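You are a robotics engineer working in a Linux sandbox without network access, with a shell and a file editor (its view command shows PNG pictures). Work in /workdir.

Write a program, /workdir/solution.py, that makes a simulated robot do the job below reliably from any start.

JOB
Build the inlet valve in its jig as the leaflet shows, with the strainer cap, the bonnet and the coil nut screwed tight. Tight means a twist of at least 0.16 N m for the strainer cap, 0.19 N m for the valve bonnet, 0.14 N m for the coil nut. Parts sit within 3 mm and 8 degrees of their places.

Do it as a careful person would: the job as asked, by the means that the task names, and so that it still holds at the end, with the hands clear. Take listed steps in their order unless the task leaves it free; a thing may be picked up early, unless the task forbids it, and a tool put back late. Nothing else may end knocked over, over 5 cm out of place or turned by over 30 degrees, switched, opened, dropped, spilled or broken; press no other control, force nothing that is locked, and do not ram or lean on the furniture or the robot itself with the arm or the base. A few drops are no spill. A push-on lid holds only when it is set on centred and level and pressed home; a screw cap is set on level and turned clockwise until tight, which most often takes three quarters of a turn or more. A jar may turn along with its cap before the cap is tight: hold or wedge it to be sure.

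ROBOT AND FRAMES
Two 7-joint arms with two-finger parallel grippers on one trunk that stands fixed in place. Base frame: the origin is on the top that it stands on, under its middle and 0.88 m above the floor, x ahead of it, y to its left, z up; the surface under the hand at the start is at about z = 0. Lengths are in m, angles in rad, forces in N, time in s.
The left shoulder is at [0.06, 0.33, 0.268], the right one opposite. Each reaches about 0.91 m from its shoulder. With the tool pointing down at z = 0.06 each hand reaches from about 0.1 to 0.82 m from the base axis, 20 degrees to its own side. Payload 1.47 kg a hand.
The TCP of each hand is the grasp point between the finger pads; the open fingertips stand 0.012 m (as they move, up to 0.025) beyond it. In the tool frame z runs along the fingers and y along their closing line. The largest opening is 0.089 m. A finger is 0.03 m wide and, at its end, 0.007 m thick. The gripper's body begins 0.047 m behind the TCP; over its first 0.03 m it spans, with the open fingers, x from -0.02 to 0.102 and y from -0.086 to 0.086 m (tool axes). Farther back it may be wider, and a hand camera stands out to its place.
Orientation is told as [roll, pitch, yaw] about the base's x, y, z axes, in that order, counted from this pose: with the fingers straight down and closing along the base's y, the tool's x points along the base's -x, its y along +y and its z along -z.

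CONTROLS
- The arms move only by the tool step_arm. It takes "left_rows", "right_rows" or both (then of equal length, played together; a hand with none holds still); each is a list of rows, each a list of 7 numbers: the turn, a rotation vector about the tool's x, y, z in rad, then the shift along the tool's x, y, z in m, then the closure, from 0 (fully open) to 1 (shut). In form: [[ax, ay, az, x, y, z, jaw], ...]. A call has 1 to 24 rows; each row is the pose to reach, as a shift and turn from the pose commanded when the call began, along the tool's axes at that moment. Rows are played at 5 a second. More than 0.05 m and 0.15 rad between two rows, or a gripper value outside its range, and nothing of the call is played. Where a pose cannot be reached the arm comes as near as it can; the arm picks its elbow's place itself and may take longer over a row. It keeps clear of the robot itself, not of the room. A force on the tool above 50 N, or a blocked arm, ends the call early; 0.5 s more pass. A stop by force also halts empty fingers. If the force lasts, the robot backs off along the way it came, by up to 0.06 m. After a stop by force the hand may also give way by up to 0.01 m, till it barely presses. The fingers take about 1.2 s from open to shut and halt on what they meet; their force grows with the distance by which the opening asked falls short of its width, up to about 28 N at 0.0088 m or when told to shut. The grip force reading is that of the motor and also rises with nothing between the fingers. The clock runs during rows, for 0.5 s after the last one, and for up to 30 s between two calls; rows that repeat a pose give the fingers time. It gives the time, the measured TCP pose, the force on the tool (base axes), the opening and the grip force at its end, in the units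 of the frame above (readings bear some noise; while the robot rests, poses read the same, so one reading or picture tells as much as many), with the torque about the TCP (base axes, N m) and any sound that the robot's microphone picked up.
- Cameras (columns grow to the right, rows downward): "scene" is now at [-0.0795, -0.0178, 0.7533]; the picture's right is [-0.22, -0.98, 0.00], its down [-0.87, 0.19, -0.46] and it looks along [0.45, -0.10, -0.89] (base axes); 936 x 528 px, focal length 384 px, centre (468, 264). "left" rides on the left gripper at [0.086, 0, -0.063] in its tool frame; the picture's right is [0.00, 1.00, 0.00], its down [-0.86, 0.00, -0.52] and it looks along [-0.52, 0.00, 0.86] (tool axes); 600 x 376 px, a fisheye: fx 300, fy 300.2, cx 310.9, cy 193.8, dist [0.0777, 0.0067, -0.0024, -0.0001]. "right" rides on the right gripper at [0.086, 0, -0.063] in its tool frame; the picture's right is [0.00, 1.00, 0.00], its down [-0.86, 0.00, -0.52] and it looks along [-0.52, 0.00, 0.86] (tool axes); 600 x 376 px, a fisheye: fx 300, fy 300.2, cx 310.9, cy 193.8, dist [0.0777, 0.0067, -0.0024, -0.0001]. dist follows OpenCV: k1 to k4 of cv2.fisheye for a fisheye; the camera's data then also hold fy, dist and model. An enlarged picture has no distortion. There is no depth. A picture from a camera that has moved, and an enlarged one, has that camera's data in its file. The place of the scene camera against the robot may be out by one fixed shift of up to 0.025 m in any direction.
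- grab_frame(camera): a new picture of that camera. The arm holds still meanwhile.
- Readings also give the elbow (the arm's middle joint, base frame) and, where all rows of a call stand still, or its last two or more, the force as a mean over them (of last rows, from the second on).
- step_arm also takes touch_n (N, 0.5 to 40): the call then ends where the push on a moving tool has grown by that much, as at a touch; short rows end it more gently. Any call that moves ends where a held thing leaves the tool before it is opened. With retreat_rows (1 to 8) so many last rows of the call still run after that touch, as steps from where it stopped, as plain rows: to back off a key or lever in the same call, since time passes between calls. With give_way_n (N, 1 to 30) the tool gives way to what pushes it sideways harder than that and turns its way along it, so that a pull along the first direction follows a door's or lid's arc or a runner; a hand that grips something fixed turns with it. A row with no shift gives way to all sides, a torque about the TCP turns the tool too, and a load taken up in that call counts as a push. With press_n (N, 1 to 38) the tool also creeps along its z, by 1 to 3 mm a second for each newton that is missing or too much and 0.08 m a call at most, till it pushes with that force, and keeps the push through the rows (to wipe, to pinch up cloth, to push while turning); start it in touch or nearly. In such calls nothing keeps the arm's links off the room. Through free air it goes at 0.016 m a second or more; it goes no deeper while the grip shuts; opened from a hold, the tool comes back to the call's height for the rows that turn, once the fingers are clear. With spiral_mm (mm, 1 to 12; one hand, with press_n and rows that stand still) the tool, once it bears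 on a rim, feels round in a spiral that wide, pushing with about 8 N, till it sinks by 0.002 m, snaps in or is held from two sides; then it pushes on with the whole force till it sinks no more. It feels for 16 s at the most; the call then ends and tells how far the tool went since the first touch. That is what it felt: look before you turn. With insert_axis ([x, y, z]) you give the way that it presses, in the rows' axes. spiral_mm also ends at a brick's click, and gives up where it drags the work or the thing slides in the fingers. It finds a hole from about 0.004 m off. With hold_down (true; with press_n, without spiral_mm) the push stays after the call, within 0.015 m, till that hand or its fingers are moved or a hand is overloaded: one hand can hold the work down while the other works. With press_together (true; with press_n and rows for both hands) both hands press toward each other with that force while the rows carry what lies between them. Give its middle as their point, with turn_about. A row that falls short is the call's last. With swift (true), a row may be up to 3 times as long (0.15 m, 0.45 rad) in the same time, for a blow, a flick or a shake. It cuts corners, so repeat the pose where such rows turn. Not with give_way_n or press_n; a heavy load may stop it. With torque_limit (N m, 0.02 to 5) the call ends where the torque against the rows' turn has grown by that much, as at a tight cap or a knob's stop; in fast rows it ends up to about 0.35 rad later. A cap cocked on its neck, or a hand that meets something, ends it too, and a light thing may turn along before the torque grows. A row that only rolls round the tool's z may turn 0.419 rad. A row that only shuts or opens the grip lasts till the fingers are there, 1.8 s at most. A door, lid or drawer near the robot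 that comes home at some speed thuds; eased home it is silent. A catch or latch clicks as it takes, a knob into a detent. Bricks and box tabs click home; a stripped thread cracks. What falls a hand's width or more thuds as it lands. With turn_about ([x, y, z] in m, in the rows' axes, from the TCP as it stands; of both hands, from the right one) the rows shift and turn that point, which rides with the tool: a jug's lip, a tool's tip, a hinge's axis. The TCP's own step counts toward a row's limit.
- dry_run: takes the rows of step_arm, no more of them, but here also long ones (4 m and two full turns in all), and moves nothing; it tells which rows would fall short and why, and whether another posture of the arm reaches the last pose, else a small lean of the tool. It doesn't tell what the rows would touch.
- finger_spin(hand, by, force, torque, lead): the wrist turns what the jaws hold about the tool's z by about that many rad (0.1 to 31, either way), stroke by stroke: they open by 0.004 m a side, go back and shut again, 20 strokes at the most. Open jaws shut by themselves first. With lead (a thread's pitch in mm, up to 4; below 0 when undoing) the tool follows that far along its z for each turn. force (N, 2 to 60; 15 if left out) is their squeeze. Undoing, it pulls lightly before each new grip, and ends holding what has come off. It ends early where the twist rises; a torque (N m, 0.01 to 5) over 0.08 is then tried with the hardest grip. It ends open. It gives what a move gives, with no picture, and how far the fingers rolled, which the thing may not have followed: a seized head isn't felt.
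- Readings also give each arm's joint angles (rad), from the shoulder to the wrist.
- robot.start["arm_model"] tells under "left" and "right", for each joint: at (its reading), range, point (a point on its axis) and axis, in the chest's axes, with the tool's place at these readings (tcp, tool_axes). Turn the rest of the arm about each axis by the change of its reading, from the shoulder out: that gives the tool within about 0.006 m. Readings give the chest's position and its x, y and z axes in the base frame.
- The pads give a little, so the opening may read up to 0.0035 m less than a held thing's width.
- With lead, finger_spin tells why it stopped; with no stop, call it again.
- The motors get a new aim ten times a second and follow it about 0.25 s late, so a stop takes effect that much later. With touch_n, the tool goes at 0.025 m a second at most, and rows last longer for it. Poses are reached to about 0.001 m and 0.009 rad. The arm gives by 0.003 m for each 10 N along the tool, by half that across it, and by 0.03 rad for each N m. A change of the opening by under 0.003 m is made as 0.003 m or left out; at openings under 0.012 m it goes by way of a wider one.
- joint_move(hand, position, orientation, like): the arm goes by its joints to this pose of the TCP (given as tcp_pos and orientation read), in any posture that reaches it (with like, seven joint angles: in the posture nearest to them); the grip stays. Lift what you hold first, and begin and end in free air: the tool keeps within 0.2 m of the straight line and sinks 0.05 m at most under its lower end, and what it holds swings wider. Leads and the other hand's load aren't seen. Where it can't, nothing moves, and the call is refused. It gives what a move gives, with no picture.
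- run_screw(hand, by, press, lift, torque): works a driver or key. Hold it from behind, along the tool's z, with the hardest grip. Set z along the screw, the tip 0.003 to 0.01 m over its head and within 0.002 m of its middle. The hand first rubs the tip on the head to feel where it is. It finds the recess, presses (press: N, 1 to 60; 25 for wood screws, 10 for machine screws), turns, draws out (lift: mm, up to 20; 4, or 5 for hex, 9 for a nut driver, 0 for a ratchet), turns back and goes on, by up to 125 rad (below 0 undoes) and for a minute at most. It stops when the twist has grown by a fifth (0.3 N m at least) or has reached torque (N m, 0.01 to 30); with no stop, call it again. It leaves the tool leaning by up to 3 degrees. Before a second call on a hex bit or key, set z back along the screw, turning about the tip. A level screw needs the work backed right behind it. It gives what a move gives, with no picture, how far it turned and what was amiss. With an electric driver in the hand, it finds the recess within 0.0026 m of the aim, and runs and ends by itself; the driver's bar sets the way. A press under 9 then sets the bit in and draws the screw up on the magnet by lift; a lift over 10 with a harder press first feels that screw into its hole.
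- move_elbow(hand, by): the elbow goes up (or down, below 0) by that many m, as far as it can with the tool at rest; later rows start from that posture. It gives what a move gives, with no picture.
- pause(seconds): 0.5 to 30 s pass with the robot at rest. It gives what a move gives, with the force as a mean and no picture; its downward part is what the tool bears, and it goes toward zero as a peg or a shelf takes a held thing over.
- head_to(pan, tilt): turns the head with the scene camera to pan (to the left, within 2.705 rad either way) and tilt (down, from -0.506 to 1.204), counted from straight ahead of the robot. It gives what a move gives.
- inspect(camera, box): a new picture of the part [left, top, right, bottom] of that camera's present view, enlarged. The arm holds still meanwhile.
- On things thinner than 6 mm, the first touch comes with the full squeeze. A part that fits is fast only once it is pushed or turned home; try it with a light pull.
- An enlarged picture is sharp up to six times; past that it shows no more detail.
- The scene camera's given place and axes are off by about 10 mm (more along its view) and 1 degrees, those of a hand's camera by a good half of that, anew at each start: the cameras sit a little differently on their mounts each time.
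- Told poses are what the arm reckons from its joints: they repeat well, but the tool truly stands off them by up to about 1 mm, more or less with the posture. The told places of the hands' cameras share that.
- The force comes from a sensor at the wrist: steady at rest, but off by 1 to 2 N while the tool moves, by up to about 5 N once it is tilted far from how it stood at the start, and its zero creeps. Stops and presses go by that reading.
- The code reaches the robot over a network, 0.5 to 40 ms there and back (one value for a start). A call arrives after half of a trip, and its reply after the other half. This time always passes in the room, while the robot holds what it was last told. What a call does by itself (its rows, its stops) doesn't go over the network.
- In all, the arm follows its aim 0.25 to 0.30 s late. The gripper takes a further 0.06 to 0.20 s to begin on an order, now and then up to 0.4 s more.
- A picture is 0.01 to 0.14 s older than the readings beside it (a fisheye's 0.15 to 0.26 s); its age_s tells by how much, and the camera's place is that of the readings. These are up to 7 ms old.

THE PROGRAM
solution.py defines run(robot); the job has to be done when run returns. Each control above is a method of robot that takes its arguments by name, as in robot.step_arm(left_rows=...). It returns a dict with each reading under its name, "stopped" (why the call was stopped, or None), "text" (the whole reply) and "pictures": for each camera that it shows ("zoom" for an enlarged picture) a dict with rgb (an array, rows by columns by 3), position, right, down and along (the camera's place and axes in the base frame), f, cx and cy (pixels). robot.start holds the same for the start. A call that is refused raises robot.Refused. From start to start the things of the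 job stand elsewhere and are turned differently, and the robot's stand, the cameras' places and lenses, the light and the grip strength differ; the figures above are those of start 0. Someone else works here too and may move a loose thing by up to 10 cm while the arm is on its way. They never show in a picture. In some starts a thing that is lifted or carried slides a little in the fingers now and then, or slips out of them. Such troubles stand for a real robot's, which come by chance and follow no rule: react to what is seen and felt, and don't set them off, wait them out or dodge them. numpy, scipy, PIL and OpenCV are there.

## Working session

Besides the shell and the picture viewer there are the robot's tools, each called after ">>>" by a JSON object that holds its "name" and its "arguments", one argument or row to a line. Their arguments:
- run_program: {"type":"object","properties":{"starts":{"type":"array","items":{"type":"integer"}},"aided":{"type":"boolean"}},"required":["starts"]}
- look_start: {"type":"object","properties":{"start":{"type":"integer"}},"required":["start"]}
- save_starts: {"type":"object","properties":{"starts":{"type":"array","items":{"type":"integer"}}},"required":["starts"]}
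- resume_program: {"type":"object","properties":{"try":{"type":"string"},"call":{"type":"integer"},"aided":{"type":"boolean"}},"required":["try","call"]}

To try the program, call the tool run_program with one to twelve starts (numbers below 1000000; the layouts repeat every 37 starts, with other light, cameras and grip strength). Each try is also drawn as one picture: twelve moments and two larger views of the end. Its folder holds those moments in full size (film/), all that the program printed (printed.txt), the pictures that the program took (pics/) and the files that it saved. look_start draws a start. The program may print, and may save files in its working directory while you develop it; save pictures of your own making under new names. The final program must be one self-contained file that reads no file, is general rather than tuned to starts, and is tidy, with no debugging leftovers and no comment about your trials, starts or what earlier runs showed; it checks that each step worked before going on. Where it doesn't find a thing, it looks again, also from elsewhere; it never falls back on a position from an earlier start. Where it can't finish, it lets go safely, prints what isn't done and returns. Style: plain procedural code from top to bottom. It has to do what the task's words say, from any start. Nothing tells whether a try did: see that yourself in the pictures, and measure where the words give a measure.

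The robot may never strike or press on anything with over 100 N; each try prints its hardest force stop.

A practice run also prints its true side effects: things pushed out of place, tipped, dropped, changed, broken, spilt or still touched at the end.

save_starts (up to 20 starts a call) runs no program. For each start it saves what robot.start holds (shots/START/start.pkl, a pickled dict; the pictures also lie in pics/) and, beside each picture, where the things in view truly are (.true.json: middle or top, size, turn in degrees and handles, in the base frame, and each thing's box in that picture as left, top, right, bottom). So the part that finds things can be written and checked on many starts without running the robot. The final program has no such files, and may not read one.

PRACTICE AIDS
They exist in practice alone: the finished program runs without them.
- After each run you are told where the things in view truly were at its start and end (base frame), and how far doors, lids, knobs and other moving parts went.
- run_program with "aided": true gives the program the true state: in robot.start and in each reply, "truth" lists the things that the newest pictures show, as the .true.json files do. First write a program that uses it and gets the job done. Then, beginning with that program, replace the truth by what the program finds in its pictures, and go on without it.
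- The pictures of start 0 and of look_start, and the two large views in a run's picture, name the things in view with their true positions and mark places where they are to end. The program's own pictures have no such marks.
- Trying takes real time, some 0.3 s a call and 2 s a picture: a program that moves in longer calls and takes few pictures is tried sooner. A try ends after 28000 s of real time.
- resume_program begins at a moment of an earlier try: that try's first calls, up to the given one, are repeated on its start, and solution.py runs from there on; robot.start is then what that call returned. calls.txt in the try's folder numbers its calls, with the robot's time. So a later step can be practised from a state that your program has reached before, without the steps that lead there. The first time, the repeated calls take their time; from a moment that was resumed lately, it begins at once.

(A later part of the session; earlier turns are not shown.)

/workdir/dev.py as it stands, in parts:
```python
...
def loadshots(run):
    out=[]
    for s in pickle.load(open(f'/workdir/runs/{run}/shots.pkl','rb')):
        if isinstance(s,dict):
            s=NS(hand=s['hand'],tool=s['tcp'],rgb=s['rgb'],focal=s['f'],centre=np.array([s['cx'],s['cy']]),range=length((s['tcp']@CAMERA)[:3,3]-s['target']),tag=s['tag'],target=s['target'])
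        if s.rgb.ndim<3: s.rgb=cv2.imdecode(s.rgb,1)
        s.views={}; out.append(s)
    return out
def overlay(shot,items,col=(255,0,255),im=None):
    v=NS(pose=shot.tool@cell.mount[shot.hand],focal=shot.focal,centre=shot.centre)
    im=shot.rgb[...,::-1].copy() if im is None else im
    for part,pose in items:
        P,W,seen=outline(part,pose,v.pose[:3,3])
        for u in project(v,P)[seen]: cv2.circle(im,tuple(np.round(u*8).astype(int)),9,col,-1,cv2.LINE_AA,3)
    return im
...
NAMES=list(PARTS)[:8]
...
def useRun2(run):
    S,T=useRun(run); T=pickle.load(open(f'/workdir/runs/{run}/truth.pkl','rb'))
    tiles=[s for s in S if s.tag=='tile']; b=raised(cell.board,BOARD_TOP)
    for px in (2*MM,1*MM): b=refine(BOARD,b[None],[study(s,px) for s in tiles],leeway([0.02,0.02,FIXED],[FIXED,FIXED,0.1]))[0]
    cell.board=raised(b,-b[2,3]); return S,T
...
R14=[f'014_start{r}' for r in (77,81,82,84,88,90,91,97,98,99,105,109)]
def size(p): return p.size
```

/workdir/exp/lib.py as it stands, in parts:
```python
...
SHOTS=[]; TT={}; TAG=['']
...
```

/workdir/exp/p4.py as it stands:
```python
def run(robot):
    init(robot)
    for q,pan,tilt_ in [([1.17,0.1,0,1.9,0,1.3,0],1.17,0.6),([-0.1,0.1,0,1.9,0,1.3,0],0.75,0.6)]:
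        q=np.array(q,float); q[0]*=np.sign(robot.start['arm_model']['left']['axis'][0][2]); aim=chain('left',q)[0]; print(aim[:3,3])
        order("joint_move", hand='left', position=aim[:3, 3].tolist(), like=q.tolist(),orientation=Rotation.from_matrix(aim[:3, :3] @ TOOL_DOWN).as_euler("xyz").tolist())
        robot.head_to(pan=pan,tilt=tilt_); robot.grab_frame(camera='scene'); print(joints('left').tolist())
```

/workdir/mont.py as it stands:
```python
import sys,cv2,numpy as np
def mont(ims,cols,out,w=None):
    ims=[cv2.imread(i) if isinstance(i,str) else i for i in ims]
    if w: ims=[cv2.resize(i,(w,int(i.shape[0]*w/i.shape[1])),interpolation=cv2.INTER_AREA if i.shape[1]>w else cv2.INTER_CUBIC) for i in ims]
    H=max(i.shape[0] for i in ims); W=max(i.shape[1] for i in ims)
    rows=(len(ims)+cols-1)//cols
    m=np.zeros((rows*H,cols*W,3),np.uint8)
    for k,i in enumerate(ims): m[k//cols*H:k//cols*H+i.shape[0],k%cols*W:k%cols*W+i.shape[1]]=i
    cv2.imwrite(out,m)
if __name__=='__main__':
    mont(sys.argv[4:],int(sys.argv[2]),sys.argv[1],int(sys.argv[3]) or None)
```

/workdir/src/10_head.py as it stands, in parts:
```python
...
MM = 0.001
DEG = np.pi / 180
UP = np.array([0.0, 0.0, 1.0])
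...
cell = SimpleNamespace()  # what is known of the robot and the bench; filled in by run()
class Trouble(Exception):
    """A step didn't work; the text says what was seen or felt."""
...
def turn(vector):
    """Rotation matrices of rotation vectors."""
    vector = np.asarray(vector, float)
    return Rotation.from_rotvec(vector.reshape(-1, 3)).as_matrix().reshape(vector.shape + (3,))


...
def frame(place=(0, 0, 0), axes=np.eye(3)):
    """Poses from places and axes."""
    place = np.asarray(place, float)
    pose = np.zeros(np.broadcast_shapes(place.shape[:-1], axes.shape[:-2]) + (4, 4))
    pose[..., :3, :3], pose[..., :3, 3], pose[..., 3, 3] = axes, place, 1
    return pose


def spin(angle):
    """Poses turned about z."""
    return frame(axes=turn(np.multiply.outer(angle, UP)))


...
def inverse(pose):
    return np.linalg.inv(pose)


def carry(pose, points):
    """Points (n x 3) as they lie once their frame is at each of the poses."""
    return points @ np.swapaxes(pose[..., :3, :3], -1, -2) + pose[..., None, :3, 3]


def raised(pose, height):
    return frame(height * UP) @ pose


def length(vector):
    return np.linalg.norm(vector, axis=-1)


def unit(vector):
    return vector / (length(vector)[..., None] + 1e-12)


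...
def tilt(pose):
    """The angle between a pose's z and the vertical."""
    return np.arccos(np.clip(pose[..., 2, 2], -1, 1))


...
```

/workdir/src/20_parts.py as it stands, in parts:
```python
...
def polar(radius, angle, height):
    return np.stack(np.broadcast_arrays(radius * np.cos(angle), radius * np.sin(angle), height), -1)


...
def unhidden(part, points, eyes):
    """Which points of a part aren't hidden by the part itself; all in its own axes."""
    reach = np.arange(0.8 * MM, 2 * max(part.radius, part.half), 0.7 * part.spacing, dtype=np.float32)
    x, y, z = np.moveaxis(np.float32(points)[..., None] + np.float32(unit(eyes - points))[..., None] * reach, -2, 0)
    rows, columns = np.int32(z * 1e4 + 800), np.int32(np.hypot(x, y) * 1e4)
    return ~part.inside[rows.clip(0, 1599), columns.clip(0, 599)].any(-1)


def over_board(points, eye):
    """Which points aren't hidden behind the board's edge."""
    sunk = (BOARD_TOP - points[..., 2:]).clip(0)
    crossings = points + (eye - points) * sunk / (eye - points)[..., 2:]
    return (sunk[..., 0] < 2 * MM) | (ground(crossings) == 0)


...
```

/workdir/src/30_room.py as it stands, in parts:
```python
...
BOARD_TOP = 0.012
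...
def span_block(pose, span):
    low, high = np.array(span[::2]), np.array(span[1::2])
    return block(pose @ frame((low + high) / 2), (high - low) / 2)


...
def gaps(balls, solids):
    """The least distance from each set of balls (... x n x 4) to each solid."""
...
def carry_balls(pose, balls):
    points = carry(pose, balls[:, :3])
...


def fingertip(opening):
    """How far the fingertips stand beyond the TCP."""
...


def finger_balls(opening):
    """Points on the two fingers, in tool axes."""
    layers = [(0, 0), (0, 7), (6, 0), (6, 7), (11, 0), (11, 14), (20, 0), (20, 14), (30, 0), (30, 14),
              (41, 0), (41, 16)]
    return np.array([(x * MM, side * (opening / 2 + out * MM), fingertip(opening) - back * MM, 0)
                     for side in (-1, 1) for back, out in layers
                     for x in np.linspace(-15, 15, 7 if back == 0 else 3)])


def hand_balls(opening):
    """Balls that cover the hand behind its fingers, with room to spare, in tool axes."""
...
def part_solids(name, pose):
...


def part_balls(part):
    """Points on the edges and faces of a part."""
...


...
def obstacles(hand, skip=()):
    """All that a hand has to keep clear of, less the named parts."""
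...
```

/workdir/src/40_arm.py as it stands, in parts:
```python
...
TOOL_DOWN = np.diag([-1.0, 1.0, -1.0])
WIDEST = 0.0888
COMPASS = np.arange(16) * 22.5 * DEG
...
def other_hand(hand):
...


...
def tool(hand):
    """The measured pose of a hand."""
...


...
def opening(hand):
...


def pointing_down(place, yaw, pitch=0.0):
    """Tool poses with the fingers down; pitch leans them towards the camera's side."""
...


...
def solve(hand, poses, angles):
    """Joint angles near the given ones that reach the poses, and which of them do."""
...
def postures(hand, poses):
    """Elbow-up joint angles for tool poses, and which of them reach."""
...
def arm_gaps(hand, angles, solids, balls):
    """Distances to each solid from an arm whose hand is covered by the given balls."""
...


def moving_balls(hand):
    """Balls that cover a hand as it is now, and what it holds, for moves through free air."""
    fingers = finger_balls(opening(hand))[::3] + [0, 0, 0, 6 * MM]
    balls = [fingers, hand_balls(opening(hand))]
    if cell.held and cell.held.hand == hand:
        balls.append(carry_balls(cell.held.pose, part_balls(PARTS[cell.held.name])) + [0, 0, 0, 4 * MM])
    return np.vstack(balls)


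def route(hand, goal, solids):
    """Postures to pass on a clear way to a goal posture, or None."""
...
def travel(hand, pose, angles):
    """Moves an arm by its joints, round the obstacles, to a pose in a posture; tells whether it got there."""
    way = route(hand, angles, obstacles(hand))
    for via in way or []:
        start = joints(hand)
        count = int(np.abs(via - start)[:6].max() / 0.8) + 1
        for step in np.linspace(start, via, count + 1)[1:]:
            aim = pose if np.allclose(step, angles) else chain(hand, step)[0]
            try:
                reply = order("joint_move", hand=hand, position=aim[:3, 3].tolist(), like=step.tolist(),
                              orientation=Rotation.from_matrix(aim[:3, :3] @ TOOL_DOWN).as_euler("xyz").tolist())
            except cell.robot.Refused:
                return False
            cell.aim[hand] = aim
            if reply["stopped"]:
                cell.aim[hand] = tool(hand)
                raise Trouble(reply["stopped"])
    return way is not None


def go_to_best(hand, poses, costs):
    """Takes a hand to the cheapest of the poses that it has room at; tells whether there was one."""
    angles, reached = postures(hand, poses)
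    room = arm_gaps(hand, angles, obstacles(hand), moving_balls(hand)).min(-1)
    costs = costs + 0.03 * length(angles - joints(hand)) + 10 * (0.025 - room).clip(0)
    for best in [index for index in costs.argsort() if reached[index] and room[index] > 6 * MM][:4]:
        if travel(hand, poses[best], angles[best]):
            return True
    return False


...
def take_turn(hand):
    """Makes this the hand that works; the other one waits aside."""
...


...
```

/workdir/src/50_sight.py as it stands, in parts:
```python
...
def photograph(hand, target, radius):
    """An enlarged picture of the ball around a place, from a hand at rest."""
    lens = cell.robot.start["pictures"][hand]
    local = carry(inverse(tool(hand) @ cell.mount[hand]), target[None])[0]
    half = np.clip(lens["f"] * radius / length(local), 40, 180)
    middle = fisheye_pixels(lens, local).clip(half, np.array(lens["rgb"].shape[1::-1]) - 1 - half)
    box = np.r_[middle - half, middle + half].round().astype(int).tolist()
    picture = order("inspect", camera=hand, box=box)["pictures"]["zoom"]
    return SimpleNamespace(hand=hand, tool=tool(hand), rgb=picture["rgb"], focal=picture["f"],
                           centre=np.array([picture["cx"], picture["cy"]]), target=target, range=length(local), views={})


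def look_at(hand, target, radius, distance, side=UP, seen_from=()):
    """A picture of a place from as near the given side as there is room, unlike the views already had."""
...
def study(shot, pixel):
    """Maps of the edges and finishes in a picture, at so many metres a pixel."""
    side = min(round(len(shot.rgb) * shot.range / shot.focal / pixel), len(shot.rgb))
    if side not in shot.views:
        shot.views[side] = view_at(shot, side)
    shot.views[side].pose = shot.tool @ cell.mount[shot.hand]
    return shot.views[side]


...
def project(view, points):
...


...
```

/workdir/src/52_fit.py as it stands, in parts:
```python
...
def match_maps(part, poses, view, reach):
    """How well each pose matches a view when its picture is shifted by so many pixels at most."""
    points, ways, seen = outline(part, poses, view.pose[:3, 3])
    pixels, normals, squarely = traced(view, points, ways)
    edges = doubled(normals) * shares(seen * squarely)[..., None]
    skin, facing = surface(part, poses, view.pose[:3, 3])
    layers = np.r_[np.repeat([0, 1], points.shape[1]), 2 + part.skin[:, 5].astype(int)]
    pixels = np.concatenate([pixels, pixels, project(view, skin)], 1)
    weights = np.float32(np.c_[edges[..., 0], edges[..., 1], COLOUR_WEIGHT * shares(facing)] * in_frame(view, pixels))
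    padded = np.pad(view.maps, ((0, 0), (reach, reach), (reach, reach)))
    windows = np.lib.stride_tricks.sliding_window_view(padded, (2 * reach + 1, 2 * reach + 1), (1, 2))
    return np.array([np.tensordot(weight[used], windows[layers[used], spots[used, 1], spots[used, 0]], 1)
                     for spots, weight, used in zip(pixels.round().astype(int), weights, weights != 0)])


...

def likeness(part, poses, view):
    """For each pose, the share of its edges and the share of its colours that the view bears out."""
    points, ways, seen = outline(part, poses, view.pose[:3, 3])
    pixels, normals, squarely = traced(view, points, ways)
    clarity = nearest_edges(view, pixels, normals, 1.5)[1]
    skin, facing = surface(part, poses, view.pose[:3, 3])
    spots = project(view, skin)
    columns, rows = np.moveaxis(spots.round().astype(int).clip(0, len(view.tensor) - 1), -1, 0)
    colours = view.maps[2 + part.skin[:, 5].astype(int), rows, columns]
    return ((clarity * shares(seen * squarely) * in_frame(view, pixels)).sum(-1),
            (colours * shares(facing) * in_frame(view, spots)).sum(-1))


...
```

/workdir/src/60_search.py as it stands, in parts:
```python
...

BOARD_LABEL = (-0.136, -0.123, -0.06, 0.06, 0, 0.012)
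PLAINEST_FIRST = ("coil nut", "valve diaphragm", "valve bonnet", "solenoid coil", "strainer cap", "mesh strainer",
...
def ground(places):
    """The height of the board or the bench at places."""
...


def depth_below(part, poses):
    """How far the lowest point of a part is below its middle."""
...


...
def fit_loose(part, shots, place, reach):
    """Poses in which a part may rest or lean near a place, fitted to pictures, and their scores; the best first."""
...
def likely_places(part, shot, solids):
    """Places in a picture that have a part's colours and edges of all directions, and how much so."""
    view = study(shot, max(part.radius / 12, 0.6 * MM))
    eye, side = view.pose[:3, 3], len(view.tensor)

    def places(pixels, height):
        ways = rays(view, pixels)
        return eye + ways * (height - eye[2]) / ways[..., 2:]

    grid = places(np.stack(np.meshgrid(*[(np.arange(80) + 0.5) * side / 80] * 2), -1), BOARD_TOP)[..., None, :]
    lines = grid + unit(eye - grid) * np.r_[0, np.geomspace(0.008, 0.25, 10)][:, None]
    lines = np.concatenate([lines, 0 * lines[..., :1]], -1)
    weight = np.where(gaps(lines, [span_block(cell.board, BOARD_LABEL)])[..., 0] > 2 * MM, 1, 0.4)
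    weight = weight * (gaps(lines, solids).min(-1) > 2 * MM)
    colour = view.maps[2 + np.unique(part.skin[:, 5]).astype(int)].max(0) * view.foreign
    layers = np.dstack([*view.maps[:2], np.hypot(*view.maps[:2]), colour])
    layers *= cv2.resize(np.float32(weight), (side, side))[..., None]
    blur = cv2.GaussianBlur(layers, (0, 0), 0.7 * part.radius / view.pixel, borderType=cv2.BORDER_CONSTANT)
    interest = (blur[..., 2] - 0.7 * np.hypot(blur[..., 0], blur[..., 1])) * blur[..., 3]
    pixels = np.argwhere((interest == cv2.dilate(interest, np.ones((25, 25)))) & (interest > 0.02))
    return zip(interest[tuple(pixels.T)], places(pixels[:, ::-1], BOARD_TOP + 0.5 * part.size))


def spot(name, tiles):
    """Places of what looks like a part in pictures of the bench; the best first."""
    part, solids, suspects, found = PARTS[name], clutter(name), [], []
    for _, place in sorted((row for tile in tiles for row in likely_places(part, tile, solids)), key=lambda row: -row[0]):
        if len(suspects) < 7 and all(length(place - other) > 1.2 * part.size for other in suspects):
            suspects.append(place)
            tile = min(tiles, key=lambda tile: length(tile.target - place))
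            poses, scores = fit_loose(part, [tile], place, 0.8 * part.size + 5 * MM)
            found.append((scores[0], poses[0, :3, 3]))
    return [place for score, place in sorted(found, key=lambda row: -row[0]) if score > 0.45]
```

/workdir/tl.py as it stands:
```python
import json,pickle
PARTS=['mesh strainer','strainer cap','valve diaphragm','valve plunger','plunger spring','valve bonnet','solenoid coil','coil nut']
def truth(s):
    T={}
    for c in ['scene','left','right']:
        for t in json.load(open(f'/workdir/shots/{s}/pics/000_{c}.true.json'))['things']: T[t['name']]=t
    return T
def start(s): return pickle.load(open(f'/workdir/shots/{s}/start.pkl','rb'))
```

View /workdir/pics/a.png

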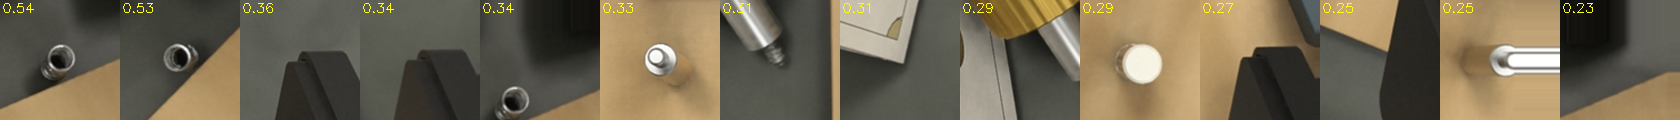

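```bash
cd /workdir; python3 - <<'E'
s=open('src/60_search.py').read()
s=s.replace('''    weight = weight * (gaps(lines, solids).min(-1) > 2 * MM)
''','''    weight = cv2.resize(np.float32(weight * (gaps(lines, solids).min(-1) > 3 * MM)), (side, side))
    for finger in carry(shot.tool, finger_balls(WIDEST)[:, :3] * [1.2, 1, 1]).reshape(2, -1, 3):
        hull = cv2.convexHull(np.int32(project(view, finger)))
        cv2.polylines(cv2.fillConvexPoly(weight, hull, 0), [hull], True, 0, side // 30)
''').replace('''    layers = np.dstack([*view.maps[:2], np.hypot(*view.maps[:2]), colour])
    layers *= cv2.resize(np.float32(weight), (side, side))[..., None]
''','''    layers = np.dstack([*view.maps[:2], np.hypot(*view.maps[:2]), colour]) * weight[..., None]
''').replace("len(suspects) < 7","len(suspects) < 9")
s+='''

def survey(sweep):
    """Pictures that cover the board and the bench around it; each sweep is from another side."""
    side = UP + polar(0.4 * (sweep > 0), 2.1 * sweep, 0)
    places = carry(cell.board, np.array(TILES) * (1 + 0.1 * sweep))
    tiles = [look_at(cell.hand, place, 0.135, 0.36, side) for place in places]
    return [tile for tile in tiles if tile]


def look_round(place, radius, count):
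    """Close pictures of a place from different sides, one at a time."""
    eyes = []
    for _ in range(count):
        for hand in (cell.hand, other_hand(cell.hand))[:1 if eyes else 2]:
            take_turn(hand)
            aside = (tool(hand) @ cell.mount[hand])[:3, 3] - place
            shot = look_at(hand, place, radius, 0.17, polar(0.5, np.arctan2(aside[1], aside[0]), 0.86), eyes)
            if shot:
                eyes.append((shot.tool @ cell.mount[hand])[:3, 3])
                yield shot
                break


def measure(name, place):
    """Measures how a part lies near a place; tells whether it is there."""
    part, shots, scores = PARTS[name], [], [0]
    cell.poses.pop(name, None)
    for shot in look_round(place, 1.5 * part.size + 0.015, 3):
        shots.append(shot)
        poses, scores = fit_loose(part, shots, place, 0.6 * part.size + 0.01)
        if scores[0] < 0.55:
            break
    if scores[0] > 0.68:
        cell.poses[name] = poses[0]
    return name in cell.poses


def find(name, tiles=None):
    """Finds a loose part: where it was last seen, or else anywhere on the bench."""
    if name in cell.poses and measure(name, cell.poses[name][:3, 3]):
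        return
    for sweep in range(4):
        if any(measure(name, place) for place in spot(name, tiles or survey(sweep))[:5]):
            return
        tiles = None
    raise Trouble(f"the {name} isn't in sight")
'''
s=s.replace("BOARD_LABEL = (","TILES = [(-0.095, -0.175, 0), (0.095, -0.175, 0), (0.095, 0, 0), (0.095, 0.175, 0), (-0.095, 0.175, 0), (-0.095, 0, 0)]\nBOARD_LABEL = (")
open('src/60_search.py','w').write(s)
E
OMP_NUM_THREADS=1 python3 t8.py | grep -n -e MISSED -e ' [1-9]/' | cut -c1-140
cat > t10.py <<'E'
from dev import *
from multiprocessing import Pool
cv2.setNumThreads(1)
def job(run):
    S,T=useRun2(run); o=[]
    for name in ('mesh strainer','valve plunger','plunger spring','strainer cap','solenoid coil'):
        part=PARTS[name]; b=[]
        for other in NAMES:
            sh=[s for s in S if s.tag==other]
            if other!=name and sh and (name in('valve plunger','plunger spring','mesh strainer') or other=='valve bonnet'):
                b.append((fit_loose(part,sh,sh[0].target,0.6*part.size+0.01)[1][0].round(2),other.split()[1]))
        o.append(f'{name.split()[1]} {max(b)[0]} on {max(b)[1]}')
    return run[9:]+' '+'|'.join(o)
if __name__=='__main__':
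    for o in Pool(2).imap(job,R14[::2]+R14[-1:]): print(o,flush=True)
E
OMP_NUM_THREADS=1 python3 t10.py
```

```text
2:81 nut 0/3 d1|diap 0/3 d1|bonn 0/5 d1|coil 0/6 d4|cap 0/1 d1|stra 0/6 d1|plun 1/9 d1|spri 0/9 d2 45s
14:41 nut 0/2 d0|diap 0/3 d0|bonn 1/2 d1|coil 0/6 d4|cap 0/1 d0|stra 0/4 d0|plun 0/8 d0|spri 0/7 d2 35s
16:57 nut 0/2 d1|diap 0/5 d1|bonn 0/3 d0|coil 0/4 d3|cap 0/1 d2|stra 0/7 d1|plun 2/9 d18|spri 0/8 d2 43s
18:65 nut 0/3 d1|diap 0/3 d1|bonn 0/4 d1|coil 0/5 d4|cap 0/1 d1|stra 0/7 d1|plun 1/9 d4|spri 0/9 d2 38s
77 strainer 0.48 on plunger|plunger 0.61 on strainer|spring 0.54 on strainer|cap 0.52 on bonnet|coil 0.25 on bonnet
82 strainer 0.54 on bonnet|plunger 0.61 on bonnet|spring 0.56 on strainer|cap 0.48 on bonnet|coil 0.31 on bonnet
88 strainer 0.51 on plunger|plunger 0.59 on strainer|spring 0.54 on strainer|cap 0.58 on bonnet|coil 0.29 on bonnet
91 strainer 0.47 on plunger|plunger 0.57 on strainer|spring 0.56 on strainer|cap 0.56 on bonnet|coil 0.26 on bonnet
98 strainer 0.44 on diaphragm|plunger 0.59 on strainer|spring 0.56 on bonnet|cap 0.39 on bonnet|coil 0.28 on bonnet
105 strainer 0.45 on plunger|plunger 0.56 on bonnet|spring 0.55 on strainer|cap 0.31 on bonnet|coil 0.29 on bonnet
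109 strainer 0.51 on bonnet|plunger 0.6 on spring|spring 0.55 on bonnet|cap 0.56 on bonnet|coil 0.27 on bonnet
```

```bash
cd /workdir
python3 - <<'E'
import re
s=open('src/20_parts.py').read()
a=s.index('def over_board')
s=s[:a]+'''def unscreened(points, view):
    """Which points aren't hidden behind the board's edge, or behind the parts that screen a view."""
    eye = view.pose[:3, 3]
    sunk = (BOARD_TOP - points[..., 2:]).clip(0)
    clear = (sunk[..., 0] < 2 * MM) | (ground(points + (eye - points) * sunk / (eye - points)[..., 2:]) == 0)
    for part, pose in view.screens:
        clear &= unhidden(part, carry(inverse(pose), points), carry(inverse(pose), eye[None]))
    return clear


def outline(part, poses, view):
    """Points on the edges of a part as seen in a view: points, directions and which are in sight."""
    eyes = carry(inverse(poses), view.pose[None, :3, 3])
    radius, height, out, up = np.tile(part.flanks, (2, 1)).T
    cosine = (radius - (eyes[..., 2] - height) * up / out) / (length(eyes[..., :2]) + 1e-9)
    angle = np.arctan2(eyes[..., 1], eyes[..., 0])
    angle = angle + np.arccos(cosine.clip(-1, 1)) * np.repeat([1, -1], len(part.flanks))
    fixed = np.broadcast_to(part.edges, poses.shape[:-2] + part.edges.shape)
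    points = np.concatenate([polar(radius, angle, height), fixed[..., 0, :]], -2)
    ways = np.concatenate([polar(-up, angle, out), fixed[..., 1, :]], -2)
    seen = unhidden(part, points, eyes)
    seen[..., :len(radius)] &= np.abs(cosine) < 1
    points = carry(poses, points)
    return points, ways @ np.swapaxes(poses[..., :3, :3], -1, -2), seen & (not part.half or unscreened(points, view))


def surface(part, poses, view):
    """Points on the faces of a part, and how squarely each is seen in a view."""
    eyes = carry(inverse(poses), view.pose[None, :3, 3])
    radius, height, out, up, angle, _ = part.skin.T
    points = polar(radius, angle, height)
    facing = (polar(out, angle, up) * unit(eyes - points)).sum(-1).clip(0) * unhidden(part, points, eyes)
    points = carry(poses, points)
    return points, facing * (not part.half or unscreened(points, view))
'''
open('src/20_parts.py','w').write(s)
s=open('src/52_fit.py').read()
s=s.replace("poses, view.pose[:3, 3])","poses, view)")
open('src/52_fit.py','w').write(s)
s=open('src/50_sight.py').read()
s=s.replace("target=target, range=length(local), views={})","target=target, range=length(local),\n                           views={}, screens=[])")
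s=s.replace('''    shot.views[side].pose = shot.tool @ cell.mount[shot.hand]
    return shot.views[side]''','''    view = shot.views[side]
    view.pose, view.screens = shot.tool @ cell.mount[shot.hand], shot.screens
    return view''')
open('src/50_sight.py','w').write(s)
s=open('dev.py').read()
s=s.replace("s.views={};","s.views={}; s.screens=[];").replace("outline(part,pose,v.pose[:3,3])","outline(part,pose,v)").replace("focal=shot.focal,centre=shot.centre)","focal=shot.focal,centre=shot.centre,screens=[])")
open('dev.py','w').write(s)
s=open('src/30_room.py').read()
s=s.replace('''    layers = [(0, 0), (0, 7), (6, 0), (6, 7), (11, 0), (11, 14), (20, 0), (20, 14), (30, 0), (30, 14),
              (41, 0), (41, 16)]''','''    layers = [(back, out) for back in (0, 3, 7, 11, 15, 20, 25, 30, 35, 41) for out in (0, 7 if back < 11 else 14)]''').replace("7 if back == 0 else 3)","9 if back == 0 else 3)")
open('src/30_room.py','w').write(s)
s=open('src/40_arm.py').read()
s=s.replace("    way = route(hand, angles, obstacles(hand))","    way = route(hand, angles, airspace(hand))").replace("room = arm_gaps(hand, angles, obstacles(hand), moving_balls(hand))","room = arm_gaps(hand, angles, airspace(hand), moving_balls(hand))")
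s=s.replace("finger_balls(opening(hand))[::3]","finger_balls(opening(hand))[::4]")
open('src/40_arm.py','w').write(s)
s=open('src/30_room.py').read()
s+='''

def airspace(hand):
    """The obstacles for moves through free air, with the layer in which loose parts may lie unseen."""
    return np.vstack([obstacles(hand), span_block(frame(), (-1, 1, -1.5, 1.5, 0, 0.058))])
'''
open('src/30_room.py','w').write(s)
E
cat > src/70_handling.py <<'E'


# ---------------------------------------------------------------- taking parts and setting them down

HOVER = 0.075  # height over a grasp from which a hand comes straight down
SLACK = 10 * MM  # by how much the fingers stand wider than a part before and after they hold it
SPOTS = [(x, y, BOARD_TOP) for x in (-0.105, 0.035, 0.07, 0.105) for y in np.arange(-0.16, 0.17, 0.04)]


def finger_room(poses, width, solids):
    """The least room for the fingers on their way straight down to each pose, and as they shut there."""
    wide = finger_balls(width + SLACK)
    room = gaps(carry_balls(poses, finger_balls(width)), solids)
    for height in (0, 6 * MM, 14 * MM, 25 * MM, 40 * MM):
        room = np.minimum(room, gaps(carry_balls(raised(poses, height), wide), solids))
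    return room.min(-1)


def around(name, pose, width):
    """The stretches of a part that stand out beyond fingers which hold it at a width."""
    radii = np.r_[PARTS[name].grips[:, 0], 1]
    return [solid for solid, radius in zip(part_solids(name, pose), radii) if 2 * radius > width + 1 * MM]


def nearby(solids, places, reach):
    """Those of the solids that are within reach of any of the places."""
    balls = np.c_[np.reshape(places, (-1, 3)), np.zeros(np.size(places) // 3)]
    return solids[gaps(balls, solids) < reach]


def arm_room(hand, poses, width, solids):
    """The least room for the hand and the arm at each pose and on the way down to it; -1 where out of reach."""
    room = gaps(carry_balls(poses, hand_balls(width + SLACK)), solids).min(-1)
    kept = np.flatnonzero(room > 0)
    if len(kept):
        angles, reached = postures(hand, raised(poses[kept], HOVER))
        room[kept] = np.minimum(room[kept], arm_gaps(hand, angles, solids, hand_balls(WIDEST)).min(-1))
        for height in (HOVER / 2, 0):
            angles, there = solve(hand, raised(poses[kept], height), angles)
            room[kept] = np.minimum(room[kept], arm_gaps(hand, angles, solids, hand_balls(width + SLACK)).min(-1))
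            reached &= there & (np.abs(angles[:, 6]) < 2.9)
        room[kept[~reached]] = -1
    return room


def shortfall(room, least, ample):
    """A cost that grows from nothing at ample room to 1 at the least, below which it is endless."""
    return np.where(room > least, ((ample - room) / (ample - least)).clip(0) ** 2, np.inf)


def holds(name, radius, low, high):
    """Tool poses at which level jaws shut across a stretch of a part, and the length that the pads get of it."""
    pose = cell.poses[name]
    yaws = COMPASS if tilt(pose) < 3 * DEG else np.arctan2(pose[1, 2], pose[0, 2]) + np.array([0, np.pi])
    pitches = np.arange(-45, 71, 15 if len(yaws) > 2 else 5) * DEG
    tools = pointing_down(carry(pose, (low + high) / 2 * UP[None])[0], *np.meshgrid(yaws, pitches)).reshape(-1, 1, 4, 4)
    tip, span = fingertip(2 * radius), (high - low) / 2
    steps = np.meshgrid(np.arange(-0.016 - span, 0.016 + span, 3 * MM), 0, np.arange(-span, 0.02 + span, 2.5 * MM) - tip)
    tools = (tools @ frame(np.stack(steps, -1).reshape(-1, 3))).reshape(-1, 4, 4)
    x, _, z = np.moveaxis(carry(inverse(tools) @ pose, np.outer(np.arange(low + MM / 2, high, MM), UP)), -1, 0)
    overlap = ((np.abs(x) < 13.5 * MM) & (z < tip - 1 * MM) & (z > tip - 0.03)).sum(-1) * MM
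    return tools[overlap > 3.5 * MM], overlap[overlap > 3.5 * MM]


def grasps(name, solids):
    """Ways to take a part as it lies, with room for the fingers: tool poses, widths and costs."""
    pose, found = cell.poses[name], []
    for radius, low, high in PARTS[name].grips[PARTS[name].grips[:, 0] > 5 * MM]:
        tools, overlap = holds(name, radius, low, high)
        kept = carry(tools, finger_balls(2 * radius)[[0, 8], :3])[..., 2].min(-1) > 1.5 * MM
        near = list(nearby(solids, pose[:3, 3], 0.09)) + around(name, pose, 2 * radius)
        costs = shortfall(finger_room(tools[kept], 2 * radius, near), 1.3 * MM, 3.5 * MM)
        costs = costs + shortfall(overlap[kept], 3 * MM, 14 * MM) + 10 * length((inverse(tools[kept]) @ pose)[:, :3, 3])
        found.append((tools[kept], np.full(len(costs), 2 * radius), costs + 0.3 * tilt(tools[kept] @ frame(axes=TOOL_DOWN))))
    tools, widths, costs = (np.concatenate(column) for column in zip(*found))
    return tools[costs < np.inf], widths[costs < np.inf], costs[costs < np.inf]


def rest_poses(name, lean, solids):
    """Poses in which a part rests at a tilt on a free spot of the board, and costs for want of room."""
    part = PARTS[name]
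    leaning = frame(axes=turn([0, lean, 0]))
    poses = frame(carry(cell.board, np.array(SPOTS)) + depth_below(part, leaning) * UP)[:, None] @ spin(COMPASS) @ leaning
    poses = poses.reshape(-1, 4, 4)
    costs = shortfall(gaps(carry_balls(poses, part_balls(part)[::3]), solids[2:]).min(-1), 10 * MM, 35 * MM)
    return poses[costs < np.inf], costs[costs < np.inf]


def plan_move(hand, name, lean):
    """How a hand can take a part and set it down on the board at a tilt, or None."""
    part, pose, solids = PARTS[name], cell.poses[name], obstacles(hand, [name])
    tools, widths, costs = grasps(name, solids)
    rests, rest_costs = rest_poses(name, lean, solids)
    if not len(tools) or not len(rests):
        return None
    # Jaws stay level if the part is first spun about its axis until its y is along them.
    held = inverse(tools) @ pose
    held = held @ spin(np.arctan2(-held[:, 1, 0], held[:, 1, 1]) + np.pi * (tools[:, :3, 0] @ np.cross(pose[:3, 2], tools[:, :3, 1]).T).diagonal().clip(0, 0))
    return None
E
```

```text
(no output)
```

```bash
cd /workdir; ls; wc -l src/*.py exp/*.py
```

```text
build.py
cal1.py
cal_cache.pkl
dev.py
exp
fits.pkl
mont.py
mount33.npy
pics
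prof.py
prof2.py
prof3.py
runs
shots
show.py
solution.py
src
start0
t1.py
t10.py
t2.py
t3.py
t4.py
t5.py
t5b.py
t6.py
t7.py
t8.py
t9.py
tl.py
tri.py
vis0.py
   94 src/10_head.py
  160 src/20_parts.py
  156 src/30_room.py
  220 src/40_arm.py
  130 src/50_sight.py
   76 src/52_fit.py
   92 src/55_bench.py
  162 src/60_search.py
   99 src/70_handling.py
   76 exp/base0.py
   21 exp/e1.py
   29 exp/e2.py
   20 exp/e3.py
   22 exp/lib.py
   58 exp/p1.py
   28 exp/p2.py
   19 exp/p3.py
    6 exp/p4.py
 1468 total
```

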